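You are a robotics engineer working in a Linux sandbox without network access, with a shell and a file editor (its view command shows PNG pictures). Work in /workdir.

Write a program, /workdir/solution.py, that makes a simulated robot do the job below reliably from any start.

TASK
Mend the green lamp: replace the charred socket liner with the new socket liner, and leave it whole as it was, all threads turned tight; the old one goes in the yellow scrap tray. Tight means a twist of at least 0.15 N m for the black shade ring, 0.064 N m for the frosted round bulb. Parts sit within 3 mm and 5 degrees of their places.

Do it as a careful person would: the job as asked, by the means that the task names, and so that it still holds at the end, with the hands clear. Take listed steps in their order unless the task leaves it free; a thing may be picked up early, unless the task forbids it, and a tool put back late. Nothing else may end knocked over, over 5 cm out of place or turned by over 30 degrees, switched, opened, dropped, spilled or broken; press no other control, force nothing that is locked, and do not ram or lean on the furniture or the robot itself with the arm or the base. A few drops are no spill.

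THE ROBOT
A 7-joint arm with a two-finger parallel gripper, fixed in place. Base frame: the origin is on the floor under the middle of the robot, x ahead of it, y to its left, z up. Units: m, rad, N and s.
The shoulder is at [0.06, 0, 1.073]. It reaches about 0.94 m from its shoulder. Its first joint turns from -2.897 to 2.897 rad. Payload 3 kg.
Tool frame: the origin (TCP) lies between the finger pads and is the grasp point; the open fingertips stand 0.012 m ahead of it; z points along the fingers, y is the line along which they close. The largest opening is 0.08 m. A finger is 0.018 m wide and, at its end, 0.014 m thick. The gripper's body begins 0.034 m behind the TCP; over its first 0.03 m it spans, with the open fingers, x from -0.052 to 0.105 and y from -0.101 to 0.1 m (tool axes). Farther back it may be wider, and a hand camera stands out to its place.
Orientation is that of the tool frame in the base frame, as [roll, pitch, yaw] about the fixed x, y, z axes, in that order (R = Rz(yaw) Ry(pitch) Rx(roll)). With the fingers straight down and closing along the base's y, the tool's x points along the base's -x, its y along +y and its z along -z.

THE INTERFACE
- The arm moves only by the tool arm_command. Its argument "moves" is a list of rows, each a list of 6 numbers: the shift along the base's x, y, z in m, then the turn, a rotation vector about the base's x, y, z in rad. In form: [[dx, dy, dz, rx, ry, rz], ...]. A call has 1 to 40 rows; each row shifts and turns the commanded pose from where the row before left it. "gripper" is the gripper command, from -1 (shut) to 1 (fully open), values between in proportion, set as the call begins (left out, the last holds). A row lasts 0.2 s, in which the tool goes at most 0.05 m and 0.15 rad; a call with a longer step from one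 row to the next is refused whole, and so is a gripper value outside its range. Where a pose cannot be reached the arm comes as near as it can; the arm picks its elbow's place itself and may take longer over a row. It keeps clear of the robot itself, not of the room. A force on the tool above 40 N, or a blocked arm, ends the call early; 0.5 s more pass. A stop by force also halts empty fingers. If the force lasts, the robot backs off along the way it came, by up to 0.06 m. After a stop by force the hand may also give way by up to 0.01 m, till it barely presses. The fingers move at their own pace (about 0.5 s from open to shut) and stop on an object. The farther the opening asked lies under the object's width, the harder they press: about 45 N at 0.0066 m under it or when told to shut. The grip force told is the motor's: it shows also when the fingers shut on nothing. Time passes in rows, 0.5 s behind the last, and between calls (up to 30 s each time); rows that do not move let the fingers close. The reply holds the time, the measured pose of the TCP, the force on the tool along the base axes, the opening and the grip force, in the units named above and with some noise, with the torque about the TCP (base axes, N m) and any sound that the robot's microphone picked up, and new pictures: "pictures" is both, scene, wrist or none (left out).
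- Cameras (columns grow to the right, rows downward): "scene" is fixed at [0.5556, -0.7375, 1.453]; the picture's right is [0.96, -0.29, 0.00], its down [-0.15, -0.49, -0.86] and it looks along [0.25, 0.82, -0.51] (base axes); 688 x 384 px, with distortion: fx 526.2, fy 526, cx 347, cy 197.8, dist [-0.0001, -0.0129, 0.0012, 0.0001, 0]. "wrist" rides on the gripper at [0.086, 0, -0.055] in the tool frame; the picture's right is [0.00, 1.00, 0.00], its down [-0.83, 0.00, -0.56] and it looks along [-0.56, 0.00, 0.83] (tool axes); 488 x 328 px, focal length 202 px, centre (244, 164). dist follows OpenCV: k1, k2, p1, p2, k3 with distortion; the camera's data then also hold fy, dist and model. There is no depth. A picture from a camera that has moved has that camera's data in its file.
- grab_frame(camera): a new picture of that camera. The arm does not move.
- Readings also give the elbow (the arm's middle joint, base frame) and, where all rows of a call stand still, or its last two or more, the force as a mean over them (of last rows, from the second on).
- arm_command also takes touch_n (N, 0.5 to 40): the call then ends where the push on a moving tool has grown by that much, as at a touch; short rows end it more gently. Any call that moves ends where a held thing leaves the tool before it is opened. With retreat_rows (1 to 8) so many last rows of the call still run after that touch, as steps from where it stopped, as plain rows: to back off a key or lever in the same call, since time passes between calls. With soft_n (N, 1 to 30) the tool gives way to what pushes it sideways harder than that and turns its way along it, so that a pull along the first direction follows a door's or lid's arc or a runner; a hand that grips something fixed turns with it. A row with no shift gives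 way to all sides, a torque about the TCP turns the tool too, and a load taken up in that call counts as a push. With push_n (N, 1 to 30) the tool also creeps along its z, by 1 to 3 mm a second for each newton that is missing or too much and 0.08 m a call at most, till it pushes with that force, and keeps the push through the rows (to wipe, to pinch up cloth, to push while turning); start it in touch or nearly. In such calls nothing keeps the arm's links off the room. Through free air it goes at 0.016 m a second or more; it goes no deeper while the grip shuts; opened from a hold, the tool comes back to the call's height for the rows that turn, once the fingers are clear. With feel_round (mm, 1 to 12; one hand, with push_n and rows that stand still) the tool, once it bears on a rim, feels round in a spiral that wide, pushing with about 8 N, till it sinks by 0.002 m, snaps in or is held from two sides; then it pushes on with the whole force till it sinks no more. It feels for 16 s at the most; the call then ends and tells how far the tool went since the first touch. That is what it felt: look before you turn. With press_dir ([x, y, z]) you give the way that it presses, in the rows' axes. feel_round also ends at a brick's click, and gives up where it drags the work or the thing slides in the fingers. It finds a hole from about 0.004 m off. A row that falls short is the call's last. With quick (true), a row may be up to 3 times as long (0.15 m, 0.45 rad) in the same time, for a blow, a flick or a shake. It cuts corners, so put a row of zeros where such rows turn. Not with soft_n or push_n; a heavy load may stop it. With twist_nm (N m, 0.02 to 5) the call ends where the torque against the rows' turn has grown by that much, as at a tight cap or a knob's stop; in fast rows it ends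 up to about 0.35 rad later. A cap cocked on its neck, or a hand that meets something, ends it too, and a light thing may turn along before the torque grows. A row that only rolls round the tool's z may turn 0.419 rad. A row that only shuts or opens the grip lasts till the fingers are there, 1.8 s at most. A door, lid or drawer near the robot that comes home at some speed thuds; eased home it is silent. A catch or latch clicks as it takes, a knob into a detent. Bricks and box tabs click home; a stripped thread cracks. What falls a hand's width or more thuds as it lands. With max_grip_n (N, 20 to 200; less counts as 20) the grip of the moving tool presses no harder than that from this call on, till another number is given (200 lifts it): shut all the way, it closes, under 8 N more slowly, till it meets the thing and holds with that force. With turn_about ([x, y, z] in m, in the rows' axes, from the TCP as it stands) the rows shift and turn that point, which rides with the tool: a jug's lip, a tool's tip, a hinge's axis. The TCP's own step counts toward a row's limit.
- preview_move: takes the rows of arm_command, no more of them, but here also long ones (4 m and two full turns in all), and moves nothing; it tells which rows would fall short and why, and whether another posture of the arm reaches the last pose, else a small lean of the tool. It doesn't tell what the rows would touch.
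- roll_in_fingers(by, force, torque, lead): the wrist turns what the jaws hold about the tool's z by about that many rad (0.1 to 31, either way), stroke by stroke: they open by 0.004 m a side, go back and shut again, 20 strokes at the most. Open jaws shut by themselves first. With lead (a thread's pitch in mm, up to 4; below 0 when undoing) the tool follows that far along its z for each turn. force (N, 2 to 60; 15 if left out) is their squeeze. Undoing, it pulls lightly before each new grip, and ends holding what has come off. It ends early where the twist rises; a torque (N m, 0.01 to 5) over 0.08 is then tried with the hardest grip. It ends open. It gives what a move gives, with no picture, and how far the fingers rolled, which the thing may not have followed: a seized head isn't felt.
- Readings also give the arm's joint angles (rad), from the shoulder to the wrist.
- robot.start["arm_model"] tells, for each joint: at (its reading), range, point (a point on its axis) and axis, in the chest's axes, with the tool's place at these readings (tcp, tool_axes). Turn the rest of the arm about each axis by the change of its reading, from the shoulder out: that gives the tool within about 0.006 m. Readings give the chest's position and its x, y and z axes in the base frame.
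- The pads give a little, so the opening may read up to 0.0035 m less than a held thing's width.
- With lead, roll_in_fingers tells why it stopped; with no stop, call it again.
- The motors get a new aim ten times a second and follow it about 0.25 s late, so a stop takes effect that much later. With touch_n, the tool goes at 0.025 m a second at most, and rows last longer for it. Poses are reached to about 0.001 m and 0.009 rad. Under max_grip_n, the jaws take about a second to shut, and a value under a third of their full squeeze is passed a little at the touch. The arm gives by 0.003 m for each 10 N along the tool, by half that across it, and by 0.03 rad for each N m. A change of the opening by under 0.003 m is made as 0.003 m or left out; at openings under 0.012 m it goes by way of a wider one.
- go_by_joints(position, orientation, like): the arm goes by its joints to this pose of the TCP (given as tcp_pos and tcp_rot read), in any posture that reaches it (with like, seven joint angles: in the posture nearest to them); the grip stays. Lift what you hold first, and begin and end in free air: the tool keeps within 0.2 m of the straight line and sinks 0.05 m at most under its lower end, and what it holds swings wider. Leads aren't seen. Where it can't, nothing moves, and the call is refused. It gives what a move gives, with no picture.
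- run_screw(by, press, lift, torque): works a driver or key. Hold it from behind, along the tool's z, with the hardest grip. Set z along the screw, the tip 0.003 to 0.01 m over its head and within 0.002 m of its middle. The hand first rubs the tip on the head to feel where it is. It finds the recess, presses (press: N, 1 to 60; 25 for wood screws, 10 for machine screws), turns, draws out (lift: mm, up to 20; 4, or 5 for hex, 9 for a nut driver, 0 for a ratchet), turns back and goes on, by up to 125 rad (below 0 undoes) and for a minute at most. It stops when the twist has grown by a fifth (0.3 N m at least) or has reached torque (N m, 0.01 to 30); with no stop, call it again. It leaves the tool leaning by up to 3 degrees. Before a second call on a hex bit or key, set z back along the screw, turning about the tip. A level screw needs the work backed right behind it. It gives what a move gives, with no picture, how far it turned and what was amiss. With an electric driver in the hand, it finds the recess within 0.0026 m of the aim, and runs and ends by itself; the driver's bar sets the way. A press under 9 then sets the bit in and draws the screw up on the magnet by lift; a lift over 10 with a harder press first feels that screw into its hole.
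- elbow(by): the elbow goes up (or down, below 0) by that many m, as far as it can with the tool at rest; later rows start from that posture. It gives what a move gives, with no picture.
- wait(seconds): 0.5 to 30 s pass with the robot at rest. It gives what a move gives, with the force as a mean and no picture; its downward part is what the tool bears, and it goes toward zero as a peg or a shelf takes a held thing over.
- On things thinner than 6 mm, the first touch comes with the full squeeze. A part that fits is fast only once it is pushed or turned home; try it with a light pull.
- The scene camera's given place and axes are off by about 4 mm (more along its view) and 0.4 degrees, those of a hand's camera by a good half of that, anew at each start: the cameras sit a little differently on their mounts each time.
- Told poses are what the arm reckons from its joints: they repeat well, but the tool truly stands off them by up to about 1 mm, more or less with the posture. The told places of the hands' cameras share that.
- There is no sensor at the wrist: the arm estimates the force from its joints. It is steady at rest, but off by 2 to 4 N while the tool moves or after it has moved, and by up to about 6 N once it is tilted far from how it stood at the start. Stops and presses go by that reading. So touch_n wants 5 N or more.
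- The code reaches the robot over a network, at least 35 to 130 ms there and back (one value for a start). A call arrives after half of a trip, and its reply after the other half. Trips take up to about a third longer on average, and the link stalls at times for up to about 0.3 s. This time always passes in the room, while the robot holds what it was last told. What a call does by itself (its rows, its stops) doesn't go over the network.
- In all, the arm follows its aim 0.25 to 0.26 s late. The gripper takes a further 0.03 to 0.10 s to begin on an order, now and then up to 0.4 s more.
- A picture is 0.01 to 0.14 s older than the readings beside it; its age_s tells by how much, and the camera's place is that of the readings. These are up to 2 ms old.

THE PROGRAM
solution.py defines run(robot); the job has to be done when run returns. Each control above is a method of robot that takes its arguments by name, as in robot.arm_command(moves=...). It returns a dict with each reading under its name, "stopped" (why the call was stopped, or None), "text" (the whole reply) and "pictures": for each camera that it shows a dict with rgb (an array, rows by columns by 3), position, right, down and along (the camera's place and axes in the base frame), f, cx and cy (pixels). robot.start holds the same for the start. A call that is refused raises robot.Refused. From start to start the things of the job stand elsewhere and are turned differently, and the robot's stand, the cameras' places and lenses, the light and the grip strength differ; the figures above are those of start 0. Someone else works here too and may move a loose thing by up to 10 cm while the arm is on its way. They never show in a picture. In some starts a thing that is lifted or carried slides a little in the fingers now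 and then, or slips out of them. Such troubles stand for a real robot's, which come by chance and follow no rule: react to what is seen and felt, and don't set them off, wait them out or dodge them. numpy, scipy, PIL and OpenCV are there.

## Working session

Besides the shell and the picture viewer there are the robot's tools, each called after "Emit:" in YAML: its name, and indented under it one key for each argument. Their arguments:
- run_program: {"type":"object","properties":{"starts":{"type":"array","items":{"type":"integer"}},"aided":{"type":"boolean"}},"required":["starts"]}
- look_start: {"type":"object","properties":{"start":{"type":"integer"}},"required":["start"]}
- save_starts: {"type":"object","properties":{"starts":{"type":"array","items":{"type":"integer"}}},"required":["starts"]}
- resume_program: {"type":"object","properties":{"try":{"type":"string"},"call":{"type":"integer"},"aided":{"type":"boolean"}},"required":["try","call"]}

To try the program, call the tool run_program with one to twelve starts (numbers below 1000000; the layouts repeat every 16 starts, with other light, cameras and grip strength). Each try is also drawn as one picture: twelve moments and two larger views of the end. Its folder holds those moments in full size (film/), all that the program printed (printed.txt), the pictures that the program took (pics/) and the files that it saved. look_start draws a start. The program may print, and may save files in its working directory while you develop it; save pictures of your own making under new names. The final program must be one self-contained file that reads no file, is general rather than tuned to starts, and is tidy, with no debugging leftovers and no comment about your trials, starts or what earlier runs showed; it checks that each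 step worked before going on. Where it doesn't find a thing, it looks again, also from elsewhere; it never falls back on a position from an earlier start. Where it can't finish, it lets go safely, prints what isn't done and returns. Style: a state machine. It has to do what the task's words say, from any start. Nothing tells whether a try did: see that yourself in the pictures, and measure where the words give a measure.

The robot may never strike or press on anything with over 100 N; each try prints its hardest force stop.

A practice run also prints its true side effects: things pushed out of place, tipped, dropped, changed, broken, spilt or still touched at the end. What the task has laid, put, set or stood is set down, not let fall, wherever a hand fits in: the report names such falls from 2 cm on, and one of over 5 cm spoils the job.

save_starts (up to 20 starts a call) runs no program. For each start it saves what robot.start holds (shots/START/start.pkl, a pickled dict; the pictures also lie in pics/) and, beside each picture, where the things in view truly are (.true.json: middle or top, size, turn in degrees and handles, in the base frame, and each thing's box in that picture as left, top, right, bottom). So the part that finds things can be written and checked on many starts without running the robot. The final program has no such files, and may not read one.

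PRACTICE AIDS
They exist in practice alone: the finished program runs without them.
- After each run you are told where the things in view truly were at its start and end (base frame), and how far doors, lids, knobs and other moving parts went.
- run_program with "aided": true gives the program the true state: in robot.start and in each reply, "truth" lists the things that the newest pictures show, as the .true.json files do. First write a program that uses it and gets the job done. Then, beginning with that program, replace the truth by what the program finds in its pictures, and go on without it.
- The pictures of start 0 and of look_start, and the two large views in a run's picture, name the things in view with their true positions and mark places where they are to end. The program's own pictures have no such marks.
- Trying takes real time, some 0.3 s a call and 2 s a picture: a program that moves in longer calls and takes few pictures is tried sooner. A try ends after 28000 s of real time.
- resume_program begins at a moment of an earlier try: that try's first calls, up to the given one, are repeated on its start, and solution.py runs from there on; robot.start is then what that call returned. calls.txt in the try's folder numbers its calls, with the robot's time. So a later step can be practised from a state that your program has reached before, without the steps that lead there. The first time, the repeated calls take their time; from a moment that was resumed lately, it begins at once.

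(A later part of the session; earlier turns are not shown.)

Emit:
run_program:
  starts: [93,102,99,94]
  aided: true

```text
start 93: the program ran to its end; ended at 484 s after 188 calls; force stops 0; side effects: none; picture: runs/121_start93/film.png
truly, at the start (base frame, m): new socket liner middle [0.449, 0.504, 0.768], turned 28.0 degrees; green enamel shade middle [0.601, 0.403, 0.831], turned -45.0 degrees; opal lamp dome middle [0.601, 0.403, 0.886], turned -45.0 degrees; yellow scrap tray top [0.748, 0.242, 0.755], turned 45.0 degrees; green lamp base middle [0.601, 0.403, 0.795], turned -45.0 degrees
truly, at the end (base frame, m): green enamel shade middle [0.601, 0.403, 0.831], turned -58.0 degrees; opal lamp dome middle [0.601, 0.403, 0.886], turned -45.0 degrees; charred socket liner middle [0.748, 0.243, 0.772], turned -39.0 degrees; yellow scrap tray top [0.748, 0.242, 0.755], turned 45.0 degrees; green lamp base middle [0.601, 0.403, 0.795], turned -48.0 degrees; yellow scrap tray middle [0.748, 0.242, 0.762], turned -45.0 degrees; brown lamp plug middle [0.746, 0.388, 0.758], turned 45.0 degrees; lamp repair board middle [0.647, 0.463, 0.754], turned -45.0 degrees; brown lamp cord middle [0.792, 0.371, 0.754]
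t=483 check searched dome: [0.601 0.404 0.839] -> [0.601 0.404 0.838] lean 0.00
The lamp is mended, and the charred liner is in the scrap tray.
t=483 calls 188 pics 43

start 102: the program ran to its end; ended at 463 s after 189 calls; force stops 0; side effects: none; picture: runs/121_start102/film.png
truly, at the start (base frame, m): new socket liner middle [0.515, 0.429, 0.768], turned 114.0 degrees; green enamel shade middle [0.601, 0.332, 0.831], turned -45.0 degrees; opal lamp dome middle [0.601, 0.332, 0.886], turned -45.0 degrees; yellow scrap tray top [0.748, 0.171, 0.755], turned 45.0 degrees; green lamp base middle [0.601, 0.332, 0.795], turned -45.0 degrees; lamp repair board middle [0.647, 0.392, 0.754], turned -45.0 degrees
truly, at the end (base frame, m): green enamel shade middle [0.601, 0.332, 0.831], turned -47.0 degrees; opal lamp dome middle [0.6, 0.333, 0.886], turned -45.0 degrees; charred socket liner middle [0.748, 0.17, 0.772], turned -46.0 degrees; yellow scrap tray top [0.748, 0.171, 0.755], turned 45.0 degrees; green lamp base middle [0.601, 0.332, 0.795], turned -45.0 degrees; yellow scrap tray middle [0.748, 0.171, 0.762], turned -45.0 degrees; brown lamp plug middle [0.746, 0.318, 0.758], turned 45.0 degrees; lamp repair board middle [0.647, 0.392, 0.754], turned -45.0 degrees; brown lamp cord middle [0.791, 0.301, 0.754]
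t=463 check searched dome: [0.6   0.333 0.836] -> [0.6   0.333 0.837] lean 0.00
The lamp is mended, and the charred liner is in the scrap tray.
t=463 calls 189 pics 43

start 99: the program ran to its end; ended at 447 s after 184 calls; force stops 0; side effects: none; picture: runs/121_start99/film.png
truly, at the start (base frame, m): new socket liner middle [0.507, 0.429, 0.768], turned -43.0 degrees; green enamel shade middle [0.53, 0.332, 0.831], turned -45.0 degrees; opal lamp dome middle [0.53, 0.332, 0.886], turned -45.0 degrees; brass socket shell middle [0.53, 0.332, 0.825], turned -45.0 degrees; yellow scrap tray top [0.677, 0.171, 0.755], turned 45.0 degrees; green lamp base middle [0.53, 0.332, 0.795], turned -45.0 degrees
truly, at the end (base frame, m): green enamel shade middle [0.53, 0.332, 0.831], turned -49.0 degrees; opal lamp dome middle [0.531, 0.333, 0.886], turned -45.0 degrees; brass socket shell middle [0.53, 0.332, 0.825], turned -49.0 degrees; charred socket liner middle [0.678, 0.172, 0.772], turned -45.0 degrees; yellow scrap tray top [0.677, 0.171, 0.755], turned 45.0 degrees; green lamp base middle [0.53, 0.332, 0.795], turned -47.0 degrees; yellow scrap tray middle [0.677, 0.171, 0.762], turned -45.0 degrees; brown lamp plug middle [0.675, 0.318, 0.758], turned 45.0 degrees; lamp repair board middle [0.576, 0.392, 0.754], turned -45.0 degrees; brown lamp cord middle [0.721, 0.3, 0.754]
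t=447 check searched dome: [0.53  0.333 0.837] -> [0.53  0.333 0.838] lean 0.00
The lamp is mended, and the charred liner is in the scrap tray.
t=447 calls 184 pics 43

start 94: the program ran to its end; ended at 487 s after 190 calls; force stops 0; side effects: none; picture: runs/121_start94/film.png
truly, at the start (base frame, m): new socket liner middle [0.615, 0.56, 0.768], turned -141.0 degrees; green enamel shade middle [0.672, 0.474, 0.831], turned -45.0 degrees; opal lamp dome middle [0.672, 0.474, 0.886], turned -45.0 degrees; yellow scrap tray top [0.819, 0.313, 0.755], turned 45.0 degrees
truly, at the end (base frame, m): green enamel shade middle [0.672, 0.474, 0.831], turned -47.0 degrees; opal lamp dome middle [0.673, 0.474, 0.886], turned -45.0 degrees; charred socket liner middle [0.819, 0.313, 0.772], turned -43.0 degrees; yellow scrap tray top [0.819, 0.313, 0.755], turned 45.0 degrees; green lamp base middle [0.672, 0.474, 0.795], turned -45.0 degrees; yellow scrap tray middle [0.819, 0.313, 0.762], turned -45.0 degrees; brown lamp plug middle [0.816, 0.459, 0.758], turned 45.0 degrees; lamp repair board middle [0.718, 0.534, 0.754], turned -45.0 degrees; brown lamp cord middle [0.862, 0.442, 0.754]
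t=487 check searched dome: [0.672 0.475 0.837] -> [0.672 0.475 0.837] lean 0.00
The lamp is mended, and the charred liner is in the scrap tray.
t=487 calls 190 pics 43
```

```bash
cd /workdir; cp dev/final_v2.py solution.py; for r in runs/121_*; do echo $r; awk '/DOME_ON/{f=1} f' $r/log.txt | cut -c1-190; done
```

```text
runs/121_start102
  432 DOME_ON #170
  436   look 38 #172 [0.512, 0.555, 0.891, 1.179, -0.002, 0.004] w 0.0496
  436     review dome | err base [-0.7, 0.6, -1.5] dome [-0.2, -0.1, -1.7]
  443   look 39 #177 [0.512, 0.555, 0.891, 1.179, -0.002, 0.004] w 0.0227 grip [-0.2  0.1 86.9] [ 0.001  0.004 -1.   ]
  443     review None | err base [-0.7, 0.6, -1.5] dome [-0.5, 0.2, -2.2]
  447   look 40 #179 [0.459, 0.412, 0.984, 1.179, -0.002, 0.004] w 0.0227 grip [ 0.1  0.4 86.7] [ 0.001  0.003 -1.   ]
  451   look 41 #181 [0.6, 0.332, 0.978, 1.179, -0.002, 0.004] w 0.0227 grip [-0.1 -0.1 86.5] [ 0.01   0.003 -1.   ]
  451     review lamp | err base [-0.7, 0.6, -1.5] dome [-0.2, 0.3, -1.3]
  457       #183 arm_ [0.5995, 0.3326, 0.9234] -1.963 w 0.0225 F [0.4, 1.0, 0.4] Mz 0.0 stopped in row 14: the force on the tool changed by as much as w
  458       #184 arm_ [0.5997, 0.3329, 0.9234] -1.963 w 0.0225 F [0.3, 0.9, 0.5] Mz 0.02 stopped in row 3: the force on the tool changed by as much as wa
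  461   look 42 #187 [0.599, 0.332, 0.978, 1.179, -0.0, 0.004] w 0.0496
  461     review dome | err base [-0.7, 0.6, -1.5] dome [-0.7, -0.3, -1.3]
  461 CHECK #187
  463   look 43 #189 [0.616, 0.223, 1.04, 0.782, -0.0, -0.004] w 0.0496
  463   SEARCH dome [0.6   0.333 0.836]
  463       match dome 0.98 [-1.2 -0.2 -3.6] lean 0.001
  463   found [0.6   0.333 0.837]
  463       match charred liner 0.65 [ 1.  -0.2 -0.8] lean 0.009
runs/121_start93
  449 DOME_ON #169
  453   look 38 #171 [0.473, 0.624, 0.893, 1.31, -0.002, -0.001] w 0.0516
  453     review dome | err base [-0.0, 0.7, 0.6] dome [0.2, 0.6, 0.4]
  460   look 39 #176 [0.473, 0.624, 0.893, 1.31, -0.0, -0.001] w 0.0228 grip [ 0.5  0.3 86.4] [-0.004 -0.001 -1.   ]
  460     review None | err base [-0.0, 0.7, 0.6] dome [-0.4, 0.3, 0.5]
  465   look 40 #178 [0.452, 0.464, 0.986, 1.31, -0.0, -0.002] w 0.0228 grip [ 0.4  0.1 86.5] [-0.006 -0.002 -1.   ]
  470   look 41 #180 [0.601, 0.404, 0.98, 1.31, -0.0, -0.002] w 0.0228 grip [ 0.3  0.2 86.4] [-0.005 -0.004 -1.   ]
  470     review lamp | err base [-0.0, 0.7, 0.6] dome [0.1, 1.0, 0.9]
  477       #182 arm_ [0.6011, 0.4043, 0.9248] -1.832 w 0.0228 F [-2.2, -0.8, 1.5] Mz 0.04 stopped in row 14: the force on the tool changed by as much as w
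  478       #183 arm_ [0.6013, 0.4046, 0.9248] -1.832 w 0.0228 F [-2.3, 0.4, 1.3] Mz 0.01 stopped in row 3: the force on the tool changed by as much as wa
  481   look 42 #186 [0.602, 0.404, 0.98, 1.309, 0.002, -0.002] w 0.0497
  481     review dome | err base [-0.0, 0.7, 0.6] dome [0.3, 1.3, 0.7]
  481 CHECK #186
  483   look 43 #188 [0.62, 0.293, 1.041, 0.791, -0.0, 0.004] w 0.0497
  483   SEARCH dome [0.601 0.404 0.839]
  483       match dome 0.98 [ 0.4  0.5 -4.2] lean 0.002
  483   found [0.601 0.404 0.838]
  483       match charred liner 0.63 [ 1.4  0.5 -1.4] lean 0.011
runs/121_start94
  453 DOME_ON #171
  456   look 38 #173 [0.611, 0.682, 0.891, 0.918, 0.497, -0.002] w 0.05
  456     review dome | err base [-0.3, 0.7, -0.9] dome [0.3, 1.5, -0.8]
  464   look 39 #178 [0.611, 0.682, 0.893, 0.919, 0.499, -0.002] w 0.0228 grip [42.1  0.1 75.8] [-0.477 -0.005 -0.879]
  464     review None | err base [-0.3, 0.7, -0.9] dome [0.0, 0.6, -1.0]
  469   look 40 #180 [0.515, 0.532, 0.977, 0.92, 0.497, -0.004] w 0.0228 grip [41.8  0.  76.2] [-0.476 -0.007 -0.879]
  474   look 41 #182 [0.672, 0.474, 0.979, 0.92, 0.499, -0.004] w 0.0228 grip [41.8  0.2 76.1] [-0.475 -0.007 -0.88 ]
  474     review lamp | err base [-0.3, 0.7, -0.9] dome [0.2, 1.3, -0.7]
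  480       #184 arm_ [0.6728, 0.4756, 0.9245] -2.222 w 0.0228 F [-0.1, 0.0, -0.3] Mz 0.07 stopped in row 14: the force on the tool changed by as much as w
  482       #185 arm_ [0.673, 0.4752, 0.9244] -2.222 w 0.0228 F [-0.2, -0.1, 0.0] Mz 0.08 stopped in row 3: the force on the tool changed by as much as wa
  484   look 42 #188 [0.673, 0.475, 0.979, 0.916, 0.497, 0.004] w 0.0496
  484     review dome | err base [-0.3, 0.7, -0.9] dome [-0.4, 1.3, -0.8]
  484 CHECK #188
  487   look 43 #190 [0.688, 0.365, 1.04, 0.787, -0.0, -0.0] w 0.0496
  487   SEARCH dome [0.672 0.475 0.837]
  487       match dome 0.99 [ 0.8  0.7 -3.6] lean 0.002
  487   found [0.672 0.475 0.837]
runs/121_start99
  415 DOME_ON #165
  418   look 38 #167 [0.499, 0.553, 0.892, 1.177, -0.0, -0.004] w 0.0495
  418     review dome | err base [0.2, 1.3, -0.5] dome [-0.7, 0.8, -0.6]
  425   look 39 #172 [0.499, 0.553, 0.892, 1.177, -0.0, -0.004] w 0.0225 grip [ 0.3  0.6 86.5] [-0.002 -0.004 -1.   ]
  425     review None | err base [0.2, 1.3, -0.5] dome [-0.1, 0.4, -0.7]
  430   look 40 #174 [0.391, 0.412, 0.985, 1.177, -0.0, -0.004] w 0.0225 grip [ 0.5  0.8 86.4] [-0.003 -0.003 -1.   ]
  434   look 41 #176 [0.531, 0.333, 0.979, 1.172, -0.0, -0.002] w 0.0225 grip [ 0.8  0.7 86.3] [-0.005 -0.003 -1.   ]
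  434     review lamp | err base [0.2, 1.3, -0.5] dome [-0.4, 0.6, -0.4]
  441       #178 arm_ [0.5312, 0.3345, 0.9236] -1.97 w 0.0225 F [1.2, -1.2, 1.9] Mz -0.11 stopped in row 13: the force on the tool changed by as much as w
  442       #179 arm_ [0.5313, 0.3343, 0.9236] -1.97 w 0.0225 F [1.2, -0.6, 0.7] Mz -0.12 stopped in row 3: the force on the tool changed by as much as wa
  444   look 42 #182 [0.531, 0.334, 0.979, 1.172, -0.0, -0.002] w 0.0495
  444     review dome | err base [0.2, 1.3, -0.5] dome [-0.4, 0.5, -0.3]
  444 CHECK #182
  447   look 43 #184 [0.548, 0.223, 1.041, 0.784, -0.0, 0.003] w 0.0495
  447   SEARCH dome [0.53  0.333 0.837]
  447       match dome 0.97 [ 0.7  0.1 -3.7] lean 0.000
  447   found [0.53  0.333 0.838]
```

```bash
cd /workdir && md5sum solution.py dev/final_v2.py && wc -l solution.py && python3 -m py_compile solution.py && echo compiled && grep -nE "open\(|pickle|truth|np\.load|imwrite|\.save\(" solution.py | head -20
```

```text
4362ea93bcf2809c576c95d43b99b8fc  solution.py
4362ea93bcf2809c576c95d43b99b8fc  dev/final_v2.py
1391 solution.py
compiled
443:    def open(self, width, **options):
1026:            arm.open(0.05)
1186:        self.arm.open(self.arm.width + 0.007 if part.leeway else part.opening)
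1289:        arm.open(shade.opening)
1309:            arm.open(bulb.width + 0.005)
1353:            arm.open(min(arm.width + 0.012, 0.08))
```

```bash
cd /workdir && sed -n 1,60p solution.py && echo ... && tail -n 90 solution.py
```

```text
"""Mend the green lamp: take it apart, swap the charred socket liner for the new one, build it up again.

The dome is parked on the board and the bulb in its wooden block. The brass shell, the shade and the ring
come off and go back as one piece, called "shade" here. All parts are round, so they are found by fitting
their outlines to the wrist camera's pictures. Lengths are in m, those of the outlines in mm.
"""
from collections import Counter
from contextlib import suppress
from enum import Enum
from functools import lru_cache
from itertools import product

import cv2
import numpy as np
from scipy.spatial.transform import Rotation

UP = np.array([0.0, 0.0, 1.0])
FLAT = np.array([1.0, 1.0, 0.0])
FINGERS_DOWN = np.diag([-1.0, 1.0, -1.0])


class Setback(Exception):
    """A step did not work out; the state machine looks again and repeats it."""


class NoGrip(Setback):
    """A part is out of reach or hemmed in."""


# ---------------------------------------------------------------- geometry

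def unit(v):
    v = np.asarray(v, float)
    return v / np.maximum(np.linalg.norm(v, axis=-1, keepdims=True), 1e-12)


def heading(angle):
    return np.array([np.cos(angle), np.sin(angle), 0.0])


def wrap(angle):
    return (angle + np.pi) % (2 * np.pi) - np.pi


def apart(a, b):
    """Distance on the level."""
    return np.linalg.norm(np.asarray(a)[..., :2] - np.asarray(b)[..., :2], axis=-1)


def square_grid(middle, spread, step):
    ticks = step * np.arange(-int(spread / step), int(spread / step) + 1)
    return middle + np.stack(np.meshgrid(ticks, ticks, [0.0]), -1)[:, :, 0]


def pose(point, yaw, tilt=0.0, roll=0.0):
    """Hand pose. The wrist camera looks along yaw; tilt swings the fingertips that way, roll to its left."""
    return np.array([point[0], point[1], point[2], yaw, tilt, roll], float)


def frame(hand):
...
        if bulb.seated:
            self.reach_for(bulb, lambda: bulb.place, 0.0, 0.0)
        else:
            self.take(bulb, thread_start)
            self.set_down(bulb, thread_start, bench.base)
            bulb.seated = True
        if np.abs(arm.aim[4:]).max() > 0.02:
            arm.open(bulb.width + 0.005)
            arm.go(pose(thread_start().along(bulb.grip), arm.aim[3]))
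        if not any("twist" in arm.roll(by=20, force=15, torque=self.BULB_TORQUE, lead=self.THREAD_PITCH)
                   for _ in range(2)):
            raise Setback("the bulb does not get tight")
        arm.go(pose(bench.base.place.foot * FLAT + arm.at[2] * UP, arm.bearing(arm.at) + 0.8))
        self.close_on(bulb)
        if not arm.turn_to_stop(0.5):
            raise Setback("the bulb is not at the end of its thread")
        self.withdraw(bulb)
        over = bench.height_in_lamp(bulb, self.review(bulb))
        if over is None or over > 0.003:
            print("The bulb has jammed before it was home; it has to come out again.")
            return [State.BULB_OUT, State.BULB_IN]

    def dome_on(self):
        self.put_on_lamp(self.bench.dome, 0.002, 0.003)

    def check(self):
        """A last look, from well clear of everything. Returns the states that have to be gone through again."""
        bench = self.bench
        self.travel(self.lookout(bench.board, 0.1 * bench.tray_side() @ bench.board.axes[0], 0.14))
        view = self.look()
        bench.dome.seated = False
        self.search(bench.dome, view)
        for thing in (bench.tray, bench.old):
            if not bench.follow(thing, view):
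                self.search(thing, view)
        undone = [State.OLD_LINER_OUT] * (not bench.scrapped()) + [State.DOME_ON] * (not bench.dome.seated)
        return undone and undone + [State.CHECK]

    # ---- troubles

    def recover(self):
        """Note what has been lost, let go of what is not free, and lift the hand."""
        arm, bench = self.arm, self.bench
        arm.read(self.robot.wait(seconds=1.0))
        arm.aim = arm.at.copy()
        if bench is None:
            return
        if bench.held and arm.width < bench.held.width / 2:
            bench.held.lost = True
            bench.release(arm.at)
        if not bench.held:
            arm.open(min(arm.width + 0.012, 0.08))
        if arm.at[2] < bench.level + 0.24:
            arm.move(arm.within_reach(raised(arm.aim, HOVER)), step=0.015)

    def give_up(self):
        """Set what is still held back where it came from, and draw the hand away."""
        arm, part = self.arm, self.bench and self.bench.held
        if part:
            try:
                self.set_down(part, lambda: self.taken_from, None, 0.5)
            except Setback:
                arm.lower(self.bench.level)
            self.withdraw(part)
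        arm.move(arm.within_reach(at_height(arm.aim, self.start[2])), step=0.02)


def run(robot):
    job = Job(robot)
    actions = {State.SURVEY: job.survey, State.DOME_OFF: job.dome_off, State.BULB_OUT: job.bulb_out,
               State.SHADE_OFF: job.shade_off, State.OLD_LINER_OUT: job.old_liner_out,
               State.NEW_LINER_IN: job.new_liner_in, State.SHADE_ON: job.shade_on, State.RING_TIGHT: job.ring_tight,
               State.BULB_IN: job.bulb_in, State.DOME_ON: job.dome_on, State.CHECK: job.check}
    pending, tries = list(State), Counter()
    while pending and tries[pending[0]] < 8:
        state = pending[0]
        tries[state] += 1
        try:
            job.find_lost()
            pending[:1] = actions[state]() or []
        except (Setback, robot.Refused) as trouble:
            print(f"Trying to {state.value}: {trouble}")
            with suppress(Setback, robot.Refused):
                job.recover()
    if not pending:
        print("The lamp is mended, and the charred liner is in the scrap tray.")
        return
    with suppress(Setback, robot.Refused):
        job.give_up()
    print("Not done: " + "; ".join(state.value for state in pending))
```

Emit:
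run_program:
  starts: [113,114,115,116]

```text
start 113: the program ran to its end; ended at 484 s after 187 calls; force stops 0; side effects: none; picture: runs/122_start113/film.png
truly, at the start (base frame, m): new socket liner middle [0.553, 0.484, 0.768], turned -175.0 degrees; green enamel shade middle [0.601, 0.332, 0.831], turned -45.0 degrees; opal lamp dome middle [0.601, 0.332, 0.886], turned -45.0 degrees; yellow scrap tray top [0.748, 0.171, 0.755], turned 45.0 degrees
truly, at the end (base frame, m): green enamel shade middle [0.602, 0.333, 0.831], turned -57.0 degrees; opal lamp dome middle [0.602, 0.332, 0.886], turned -44.0 degrees; charred socket liner middle [0.749, 0.171, 0.772], turned -45.0 degrees; yellow scrap tray top [0.748, 0.171, 0.755], turned 45.0 degrees; green lamp base middle [0.602, 0.333, 0.795], turned -45.0 degrees; yellow scrap tray middle [0.748, 0.171, 0.762], turned -45.0 degrees; brown lamp plug middle [0.746, 0.318, 0.758], turned 45.0 degrees; lamp repair board middle [0.647, 0.392, 0.754], turned -45.0 degrees; brown lamp cord middle [0.791, 0.301, 0.754]
The lamp is mended, and the charred liner is in the scrap tray.

start 114: the program ran to its end; ended at 467 s after 193 calls; force stops 0; side effects: none; picture: runs/122_start114/film.png
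truly, at the start (base frame, m): new socket liner middle [0.566, 0.47, 0.768], turned -62.0 degrees; green enamel shade middle [0.636, 0.368, 0.831], turned -45.0 degrees; opal lamp dome middle [0.636, 0.368, 0.886], turned -45.0 degrees; yellow scrap tray top [0.784, 0.206, 0.755], turned 45.0 degrees
truly, at the end (base frame, m): green enamel shade middle [0.637, 0.367, 0.831], turned -48.0 degrees; opal lamp dome middle [0.636, 0.368, 0.886], turned -44.0 degrees; charred socket liner middle [0.783, 0.207, 0.772], turned -45.0 degrees; yellow scrap tray top [0.784, 0.206, 0.755], turned 45.0 degrees; green lamp base middle [0.637, 0.367, 0.795], turned -46.0 degrees; yellow scrap tray middle [0.784, 0.206, 0.762], turned -45.0 degrees; brown lamp plug middle [0.781, 0.353, 0.758], turned 45.0 degrees; lamp repair board middle [0.682, 0.428, 0.754], turned -45.0 degrees; brown lamp cord middle [0.827, 0.336, 0.754]
The lamp is mended, and the charred liner is in the scrap tray.

start 115: the program ran to its end; ended at 468 s after 192 calls; force stops 0; side effects: none; picture: runs/122_start115/film.png
truly, at the start (base frame, m): new socket liner middle [0.507, 0.429, 0.768], turned -43.0 degrees; green enamel shade middle [0.53, 0.332, 0.831], turned -45.0 degrees; opal lamp dome middle [0.53, 0.332, 0.886], turned -45.0 degrees; yellow scrap tray top [0.677, 0.171, 0.755], turned 45.0 degrees; green lamp base middle [0.53, 0.332, 0.795], turned -45.0 degrees
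truly, at the end (base frame, m): green enamel shade middle [0.53, 0.333, 0.831], turned -49.0 degrees; opal lamp dome middle [0.531, 0.333, 0.886], turned -44.0 degrees; charred socket liner middle [0.675, 0.172, 0.772], turned -46.0 degrees; yellow scrap tray top [0.678, 0.171, 0.755], turned 45.0 degrees; green lamp base middle [0.53, 0.333, 0.795], turned -46.0 degrees; yellow scrap tray middle [0.678, 0.171, 0.762], turned -45.0 degrees; brown lamp plug middle [0.675, 0.318, 0.758], turned 45.0 degrees; lamp repair board middle [0.576, 0.392, 0.754], turned -45.0 degrees; brown lamp cord middle [0.72, 0.3, 0.754]
The lamp is mended, and the charred liner is in the scrap tray.

start 116: the program ran to its end; ended at 526 s after 201 calls; force stops 0; side effects: none; picture: runs/122_start116/film.png
truly, at the start (base frame, m): new socket liner middle [0.504, 0.606, 0.768], turned -11.0 degrees; green enamel shade middle [0.637, 0.509, 0.831], turned -45.0 degrees; opal lamp dome middle [0.637, 0.509, 0.886], turned -45.0 degrees; brass socket shell middle [0.637, 0.509, 0.825], turned -45.0 degrees; yellow scrap tray top [0.784, 0.348, 0.755], turned 45.0 degrees
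truly, at the end (base frame, m): green enamel shade middle [0.636, 0.509, 0.831], turned -55.0 degrees; opal lamp dome middle [0.636, 0.508, 0.886], turned -48.0 degrees; brass socket shell middle [0.636, 0.509, 0.825], turned -55.0 degrees; charred socket liner middle [0.782, 0.348, 0.772], turned -40.0 degrees; yellow scrap tray top [0.784, 0.348, 0.755], turned 45.0 degrees; green lamp base middle [0.636, 0.509, 0.795], turned -44.0 degrees; yellow scrap tray middle [0.784, 0.348, 0.762], turned -45.0 degrees; brown lamp plug middle [0.781, 0.495, 0.758], turned 45.0 degrees; lamp repair board middle [0.682, 0.569, 0.754], turned -45.0 degrees; brown lamp cord middle [0.826, 0.478, 0.754]
The lamp is mended, and the charred liner is in the scrap tray.
```

View /workdir/runs/122_start116/film.png

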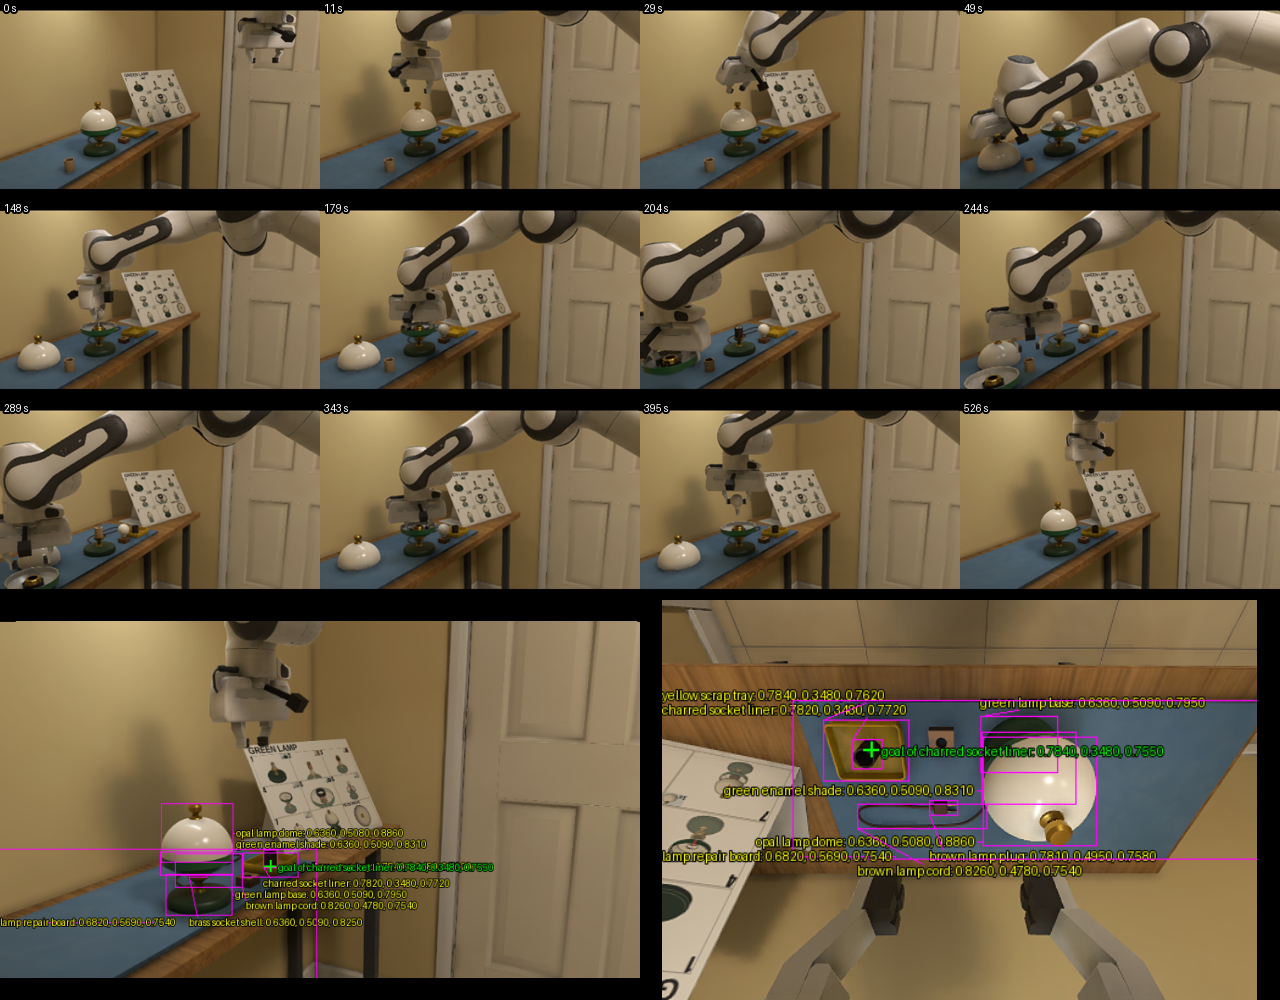

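View /workdir/runs/122_start113/film.png

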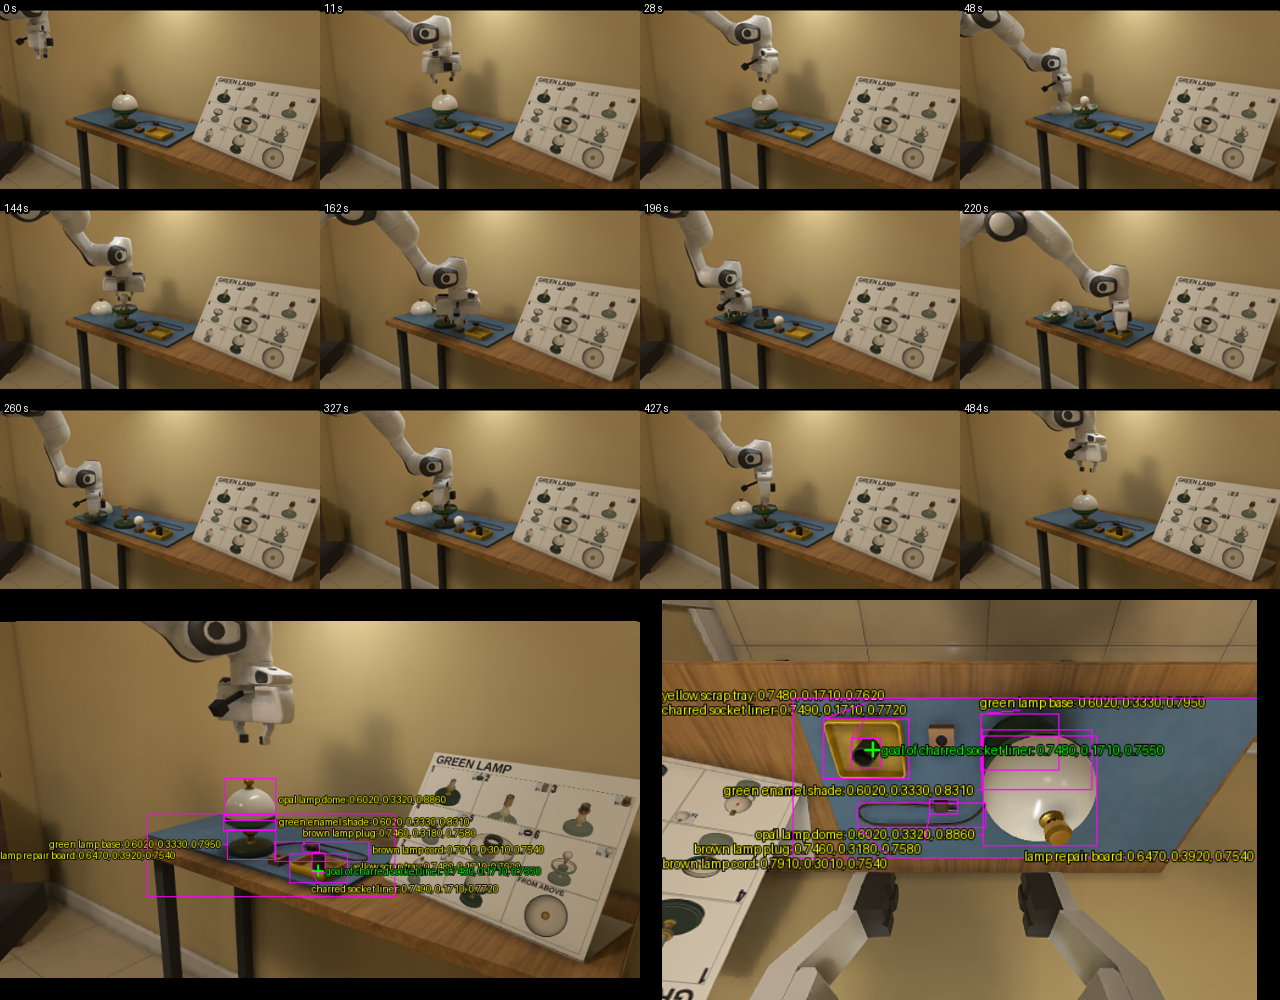

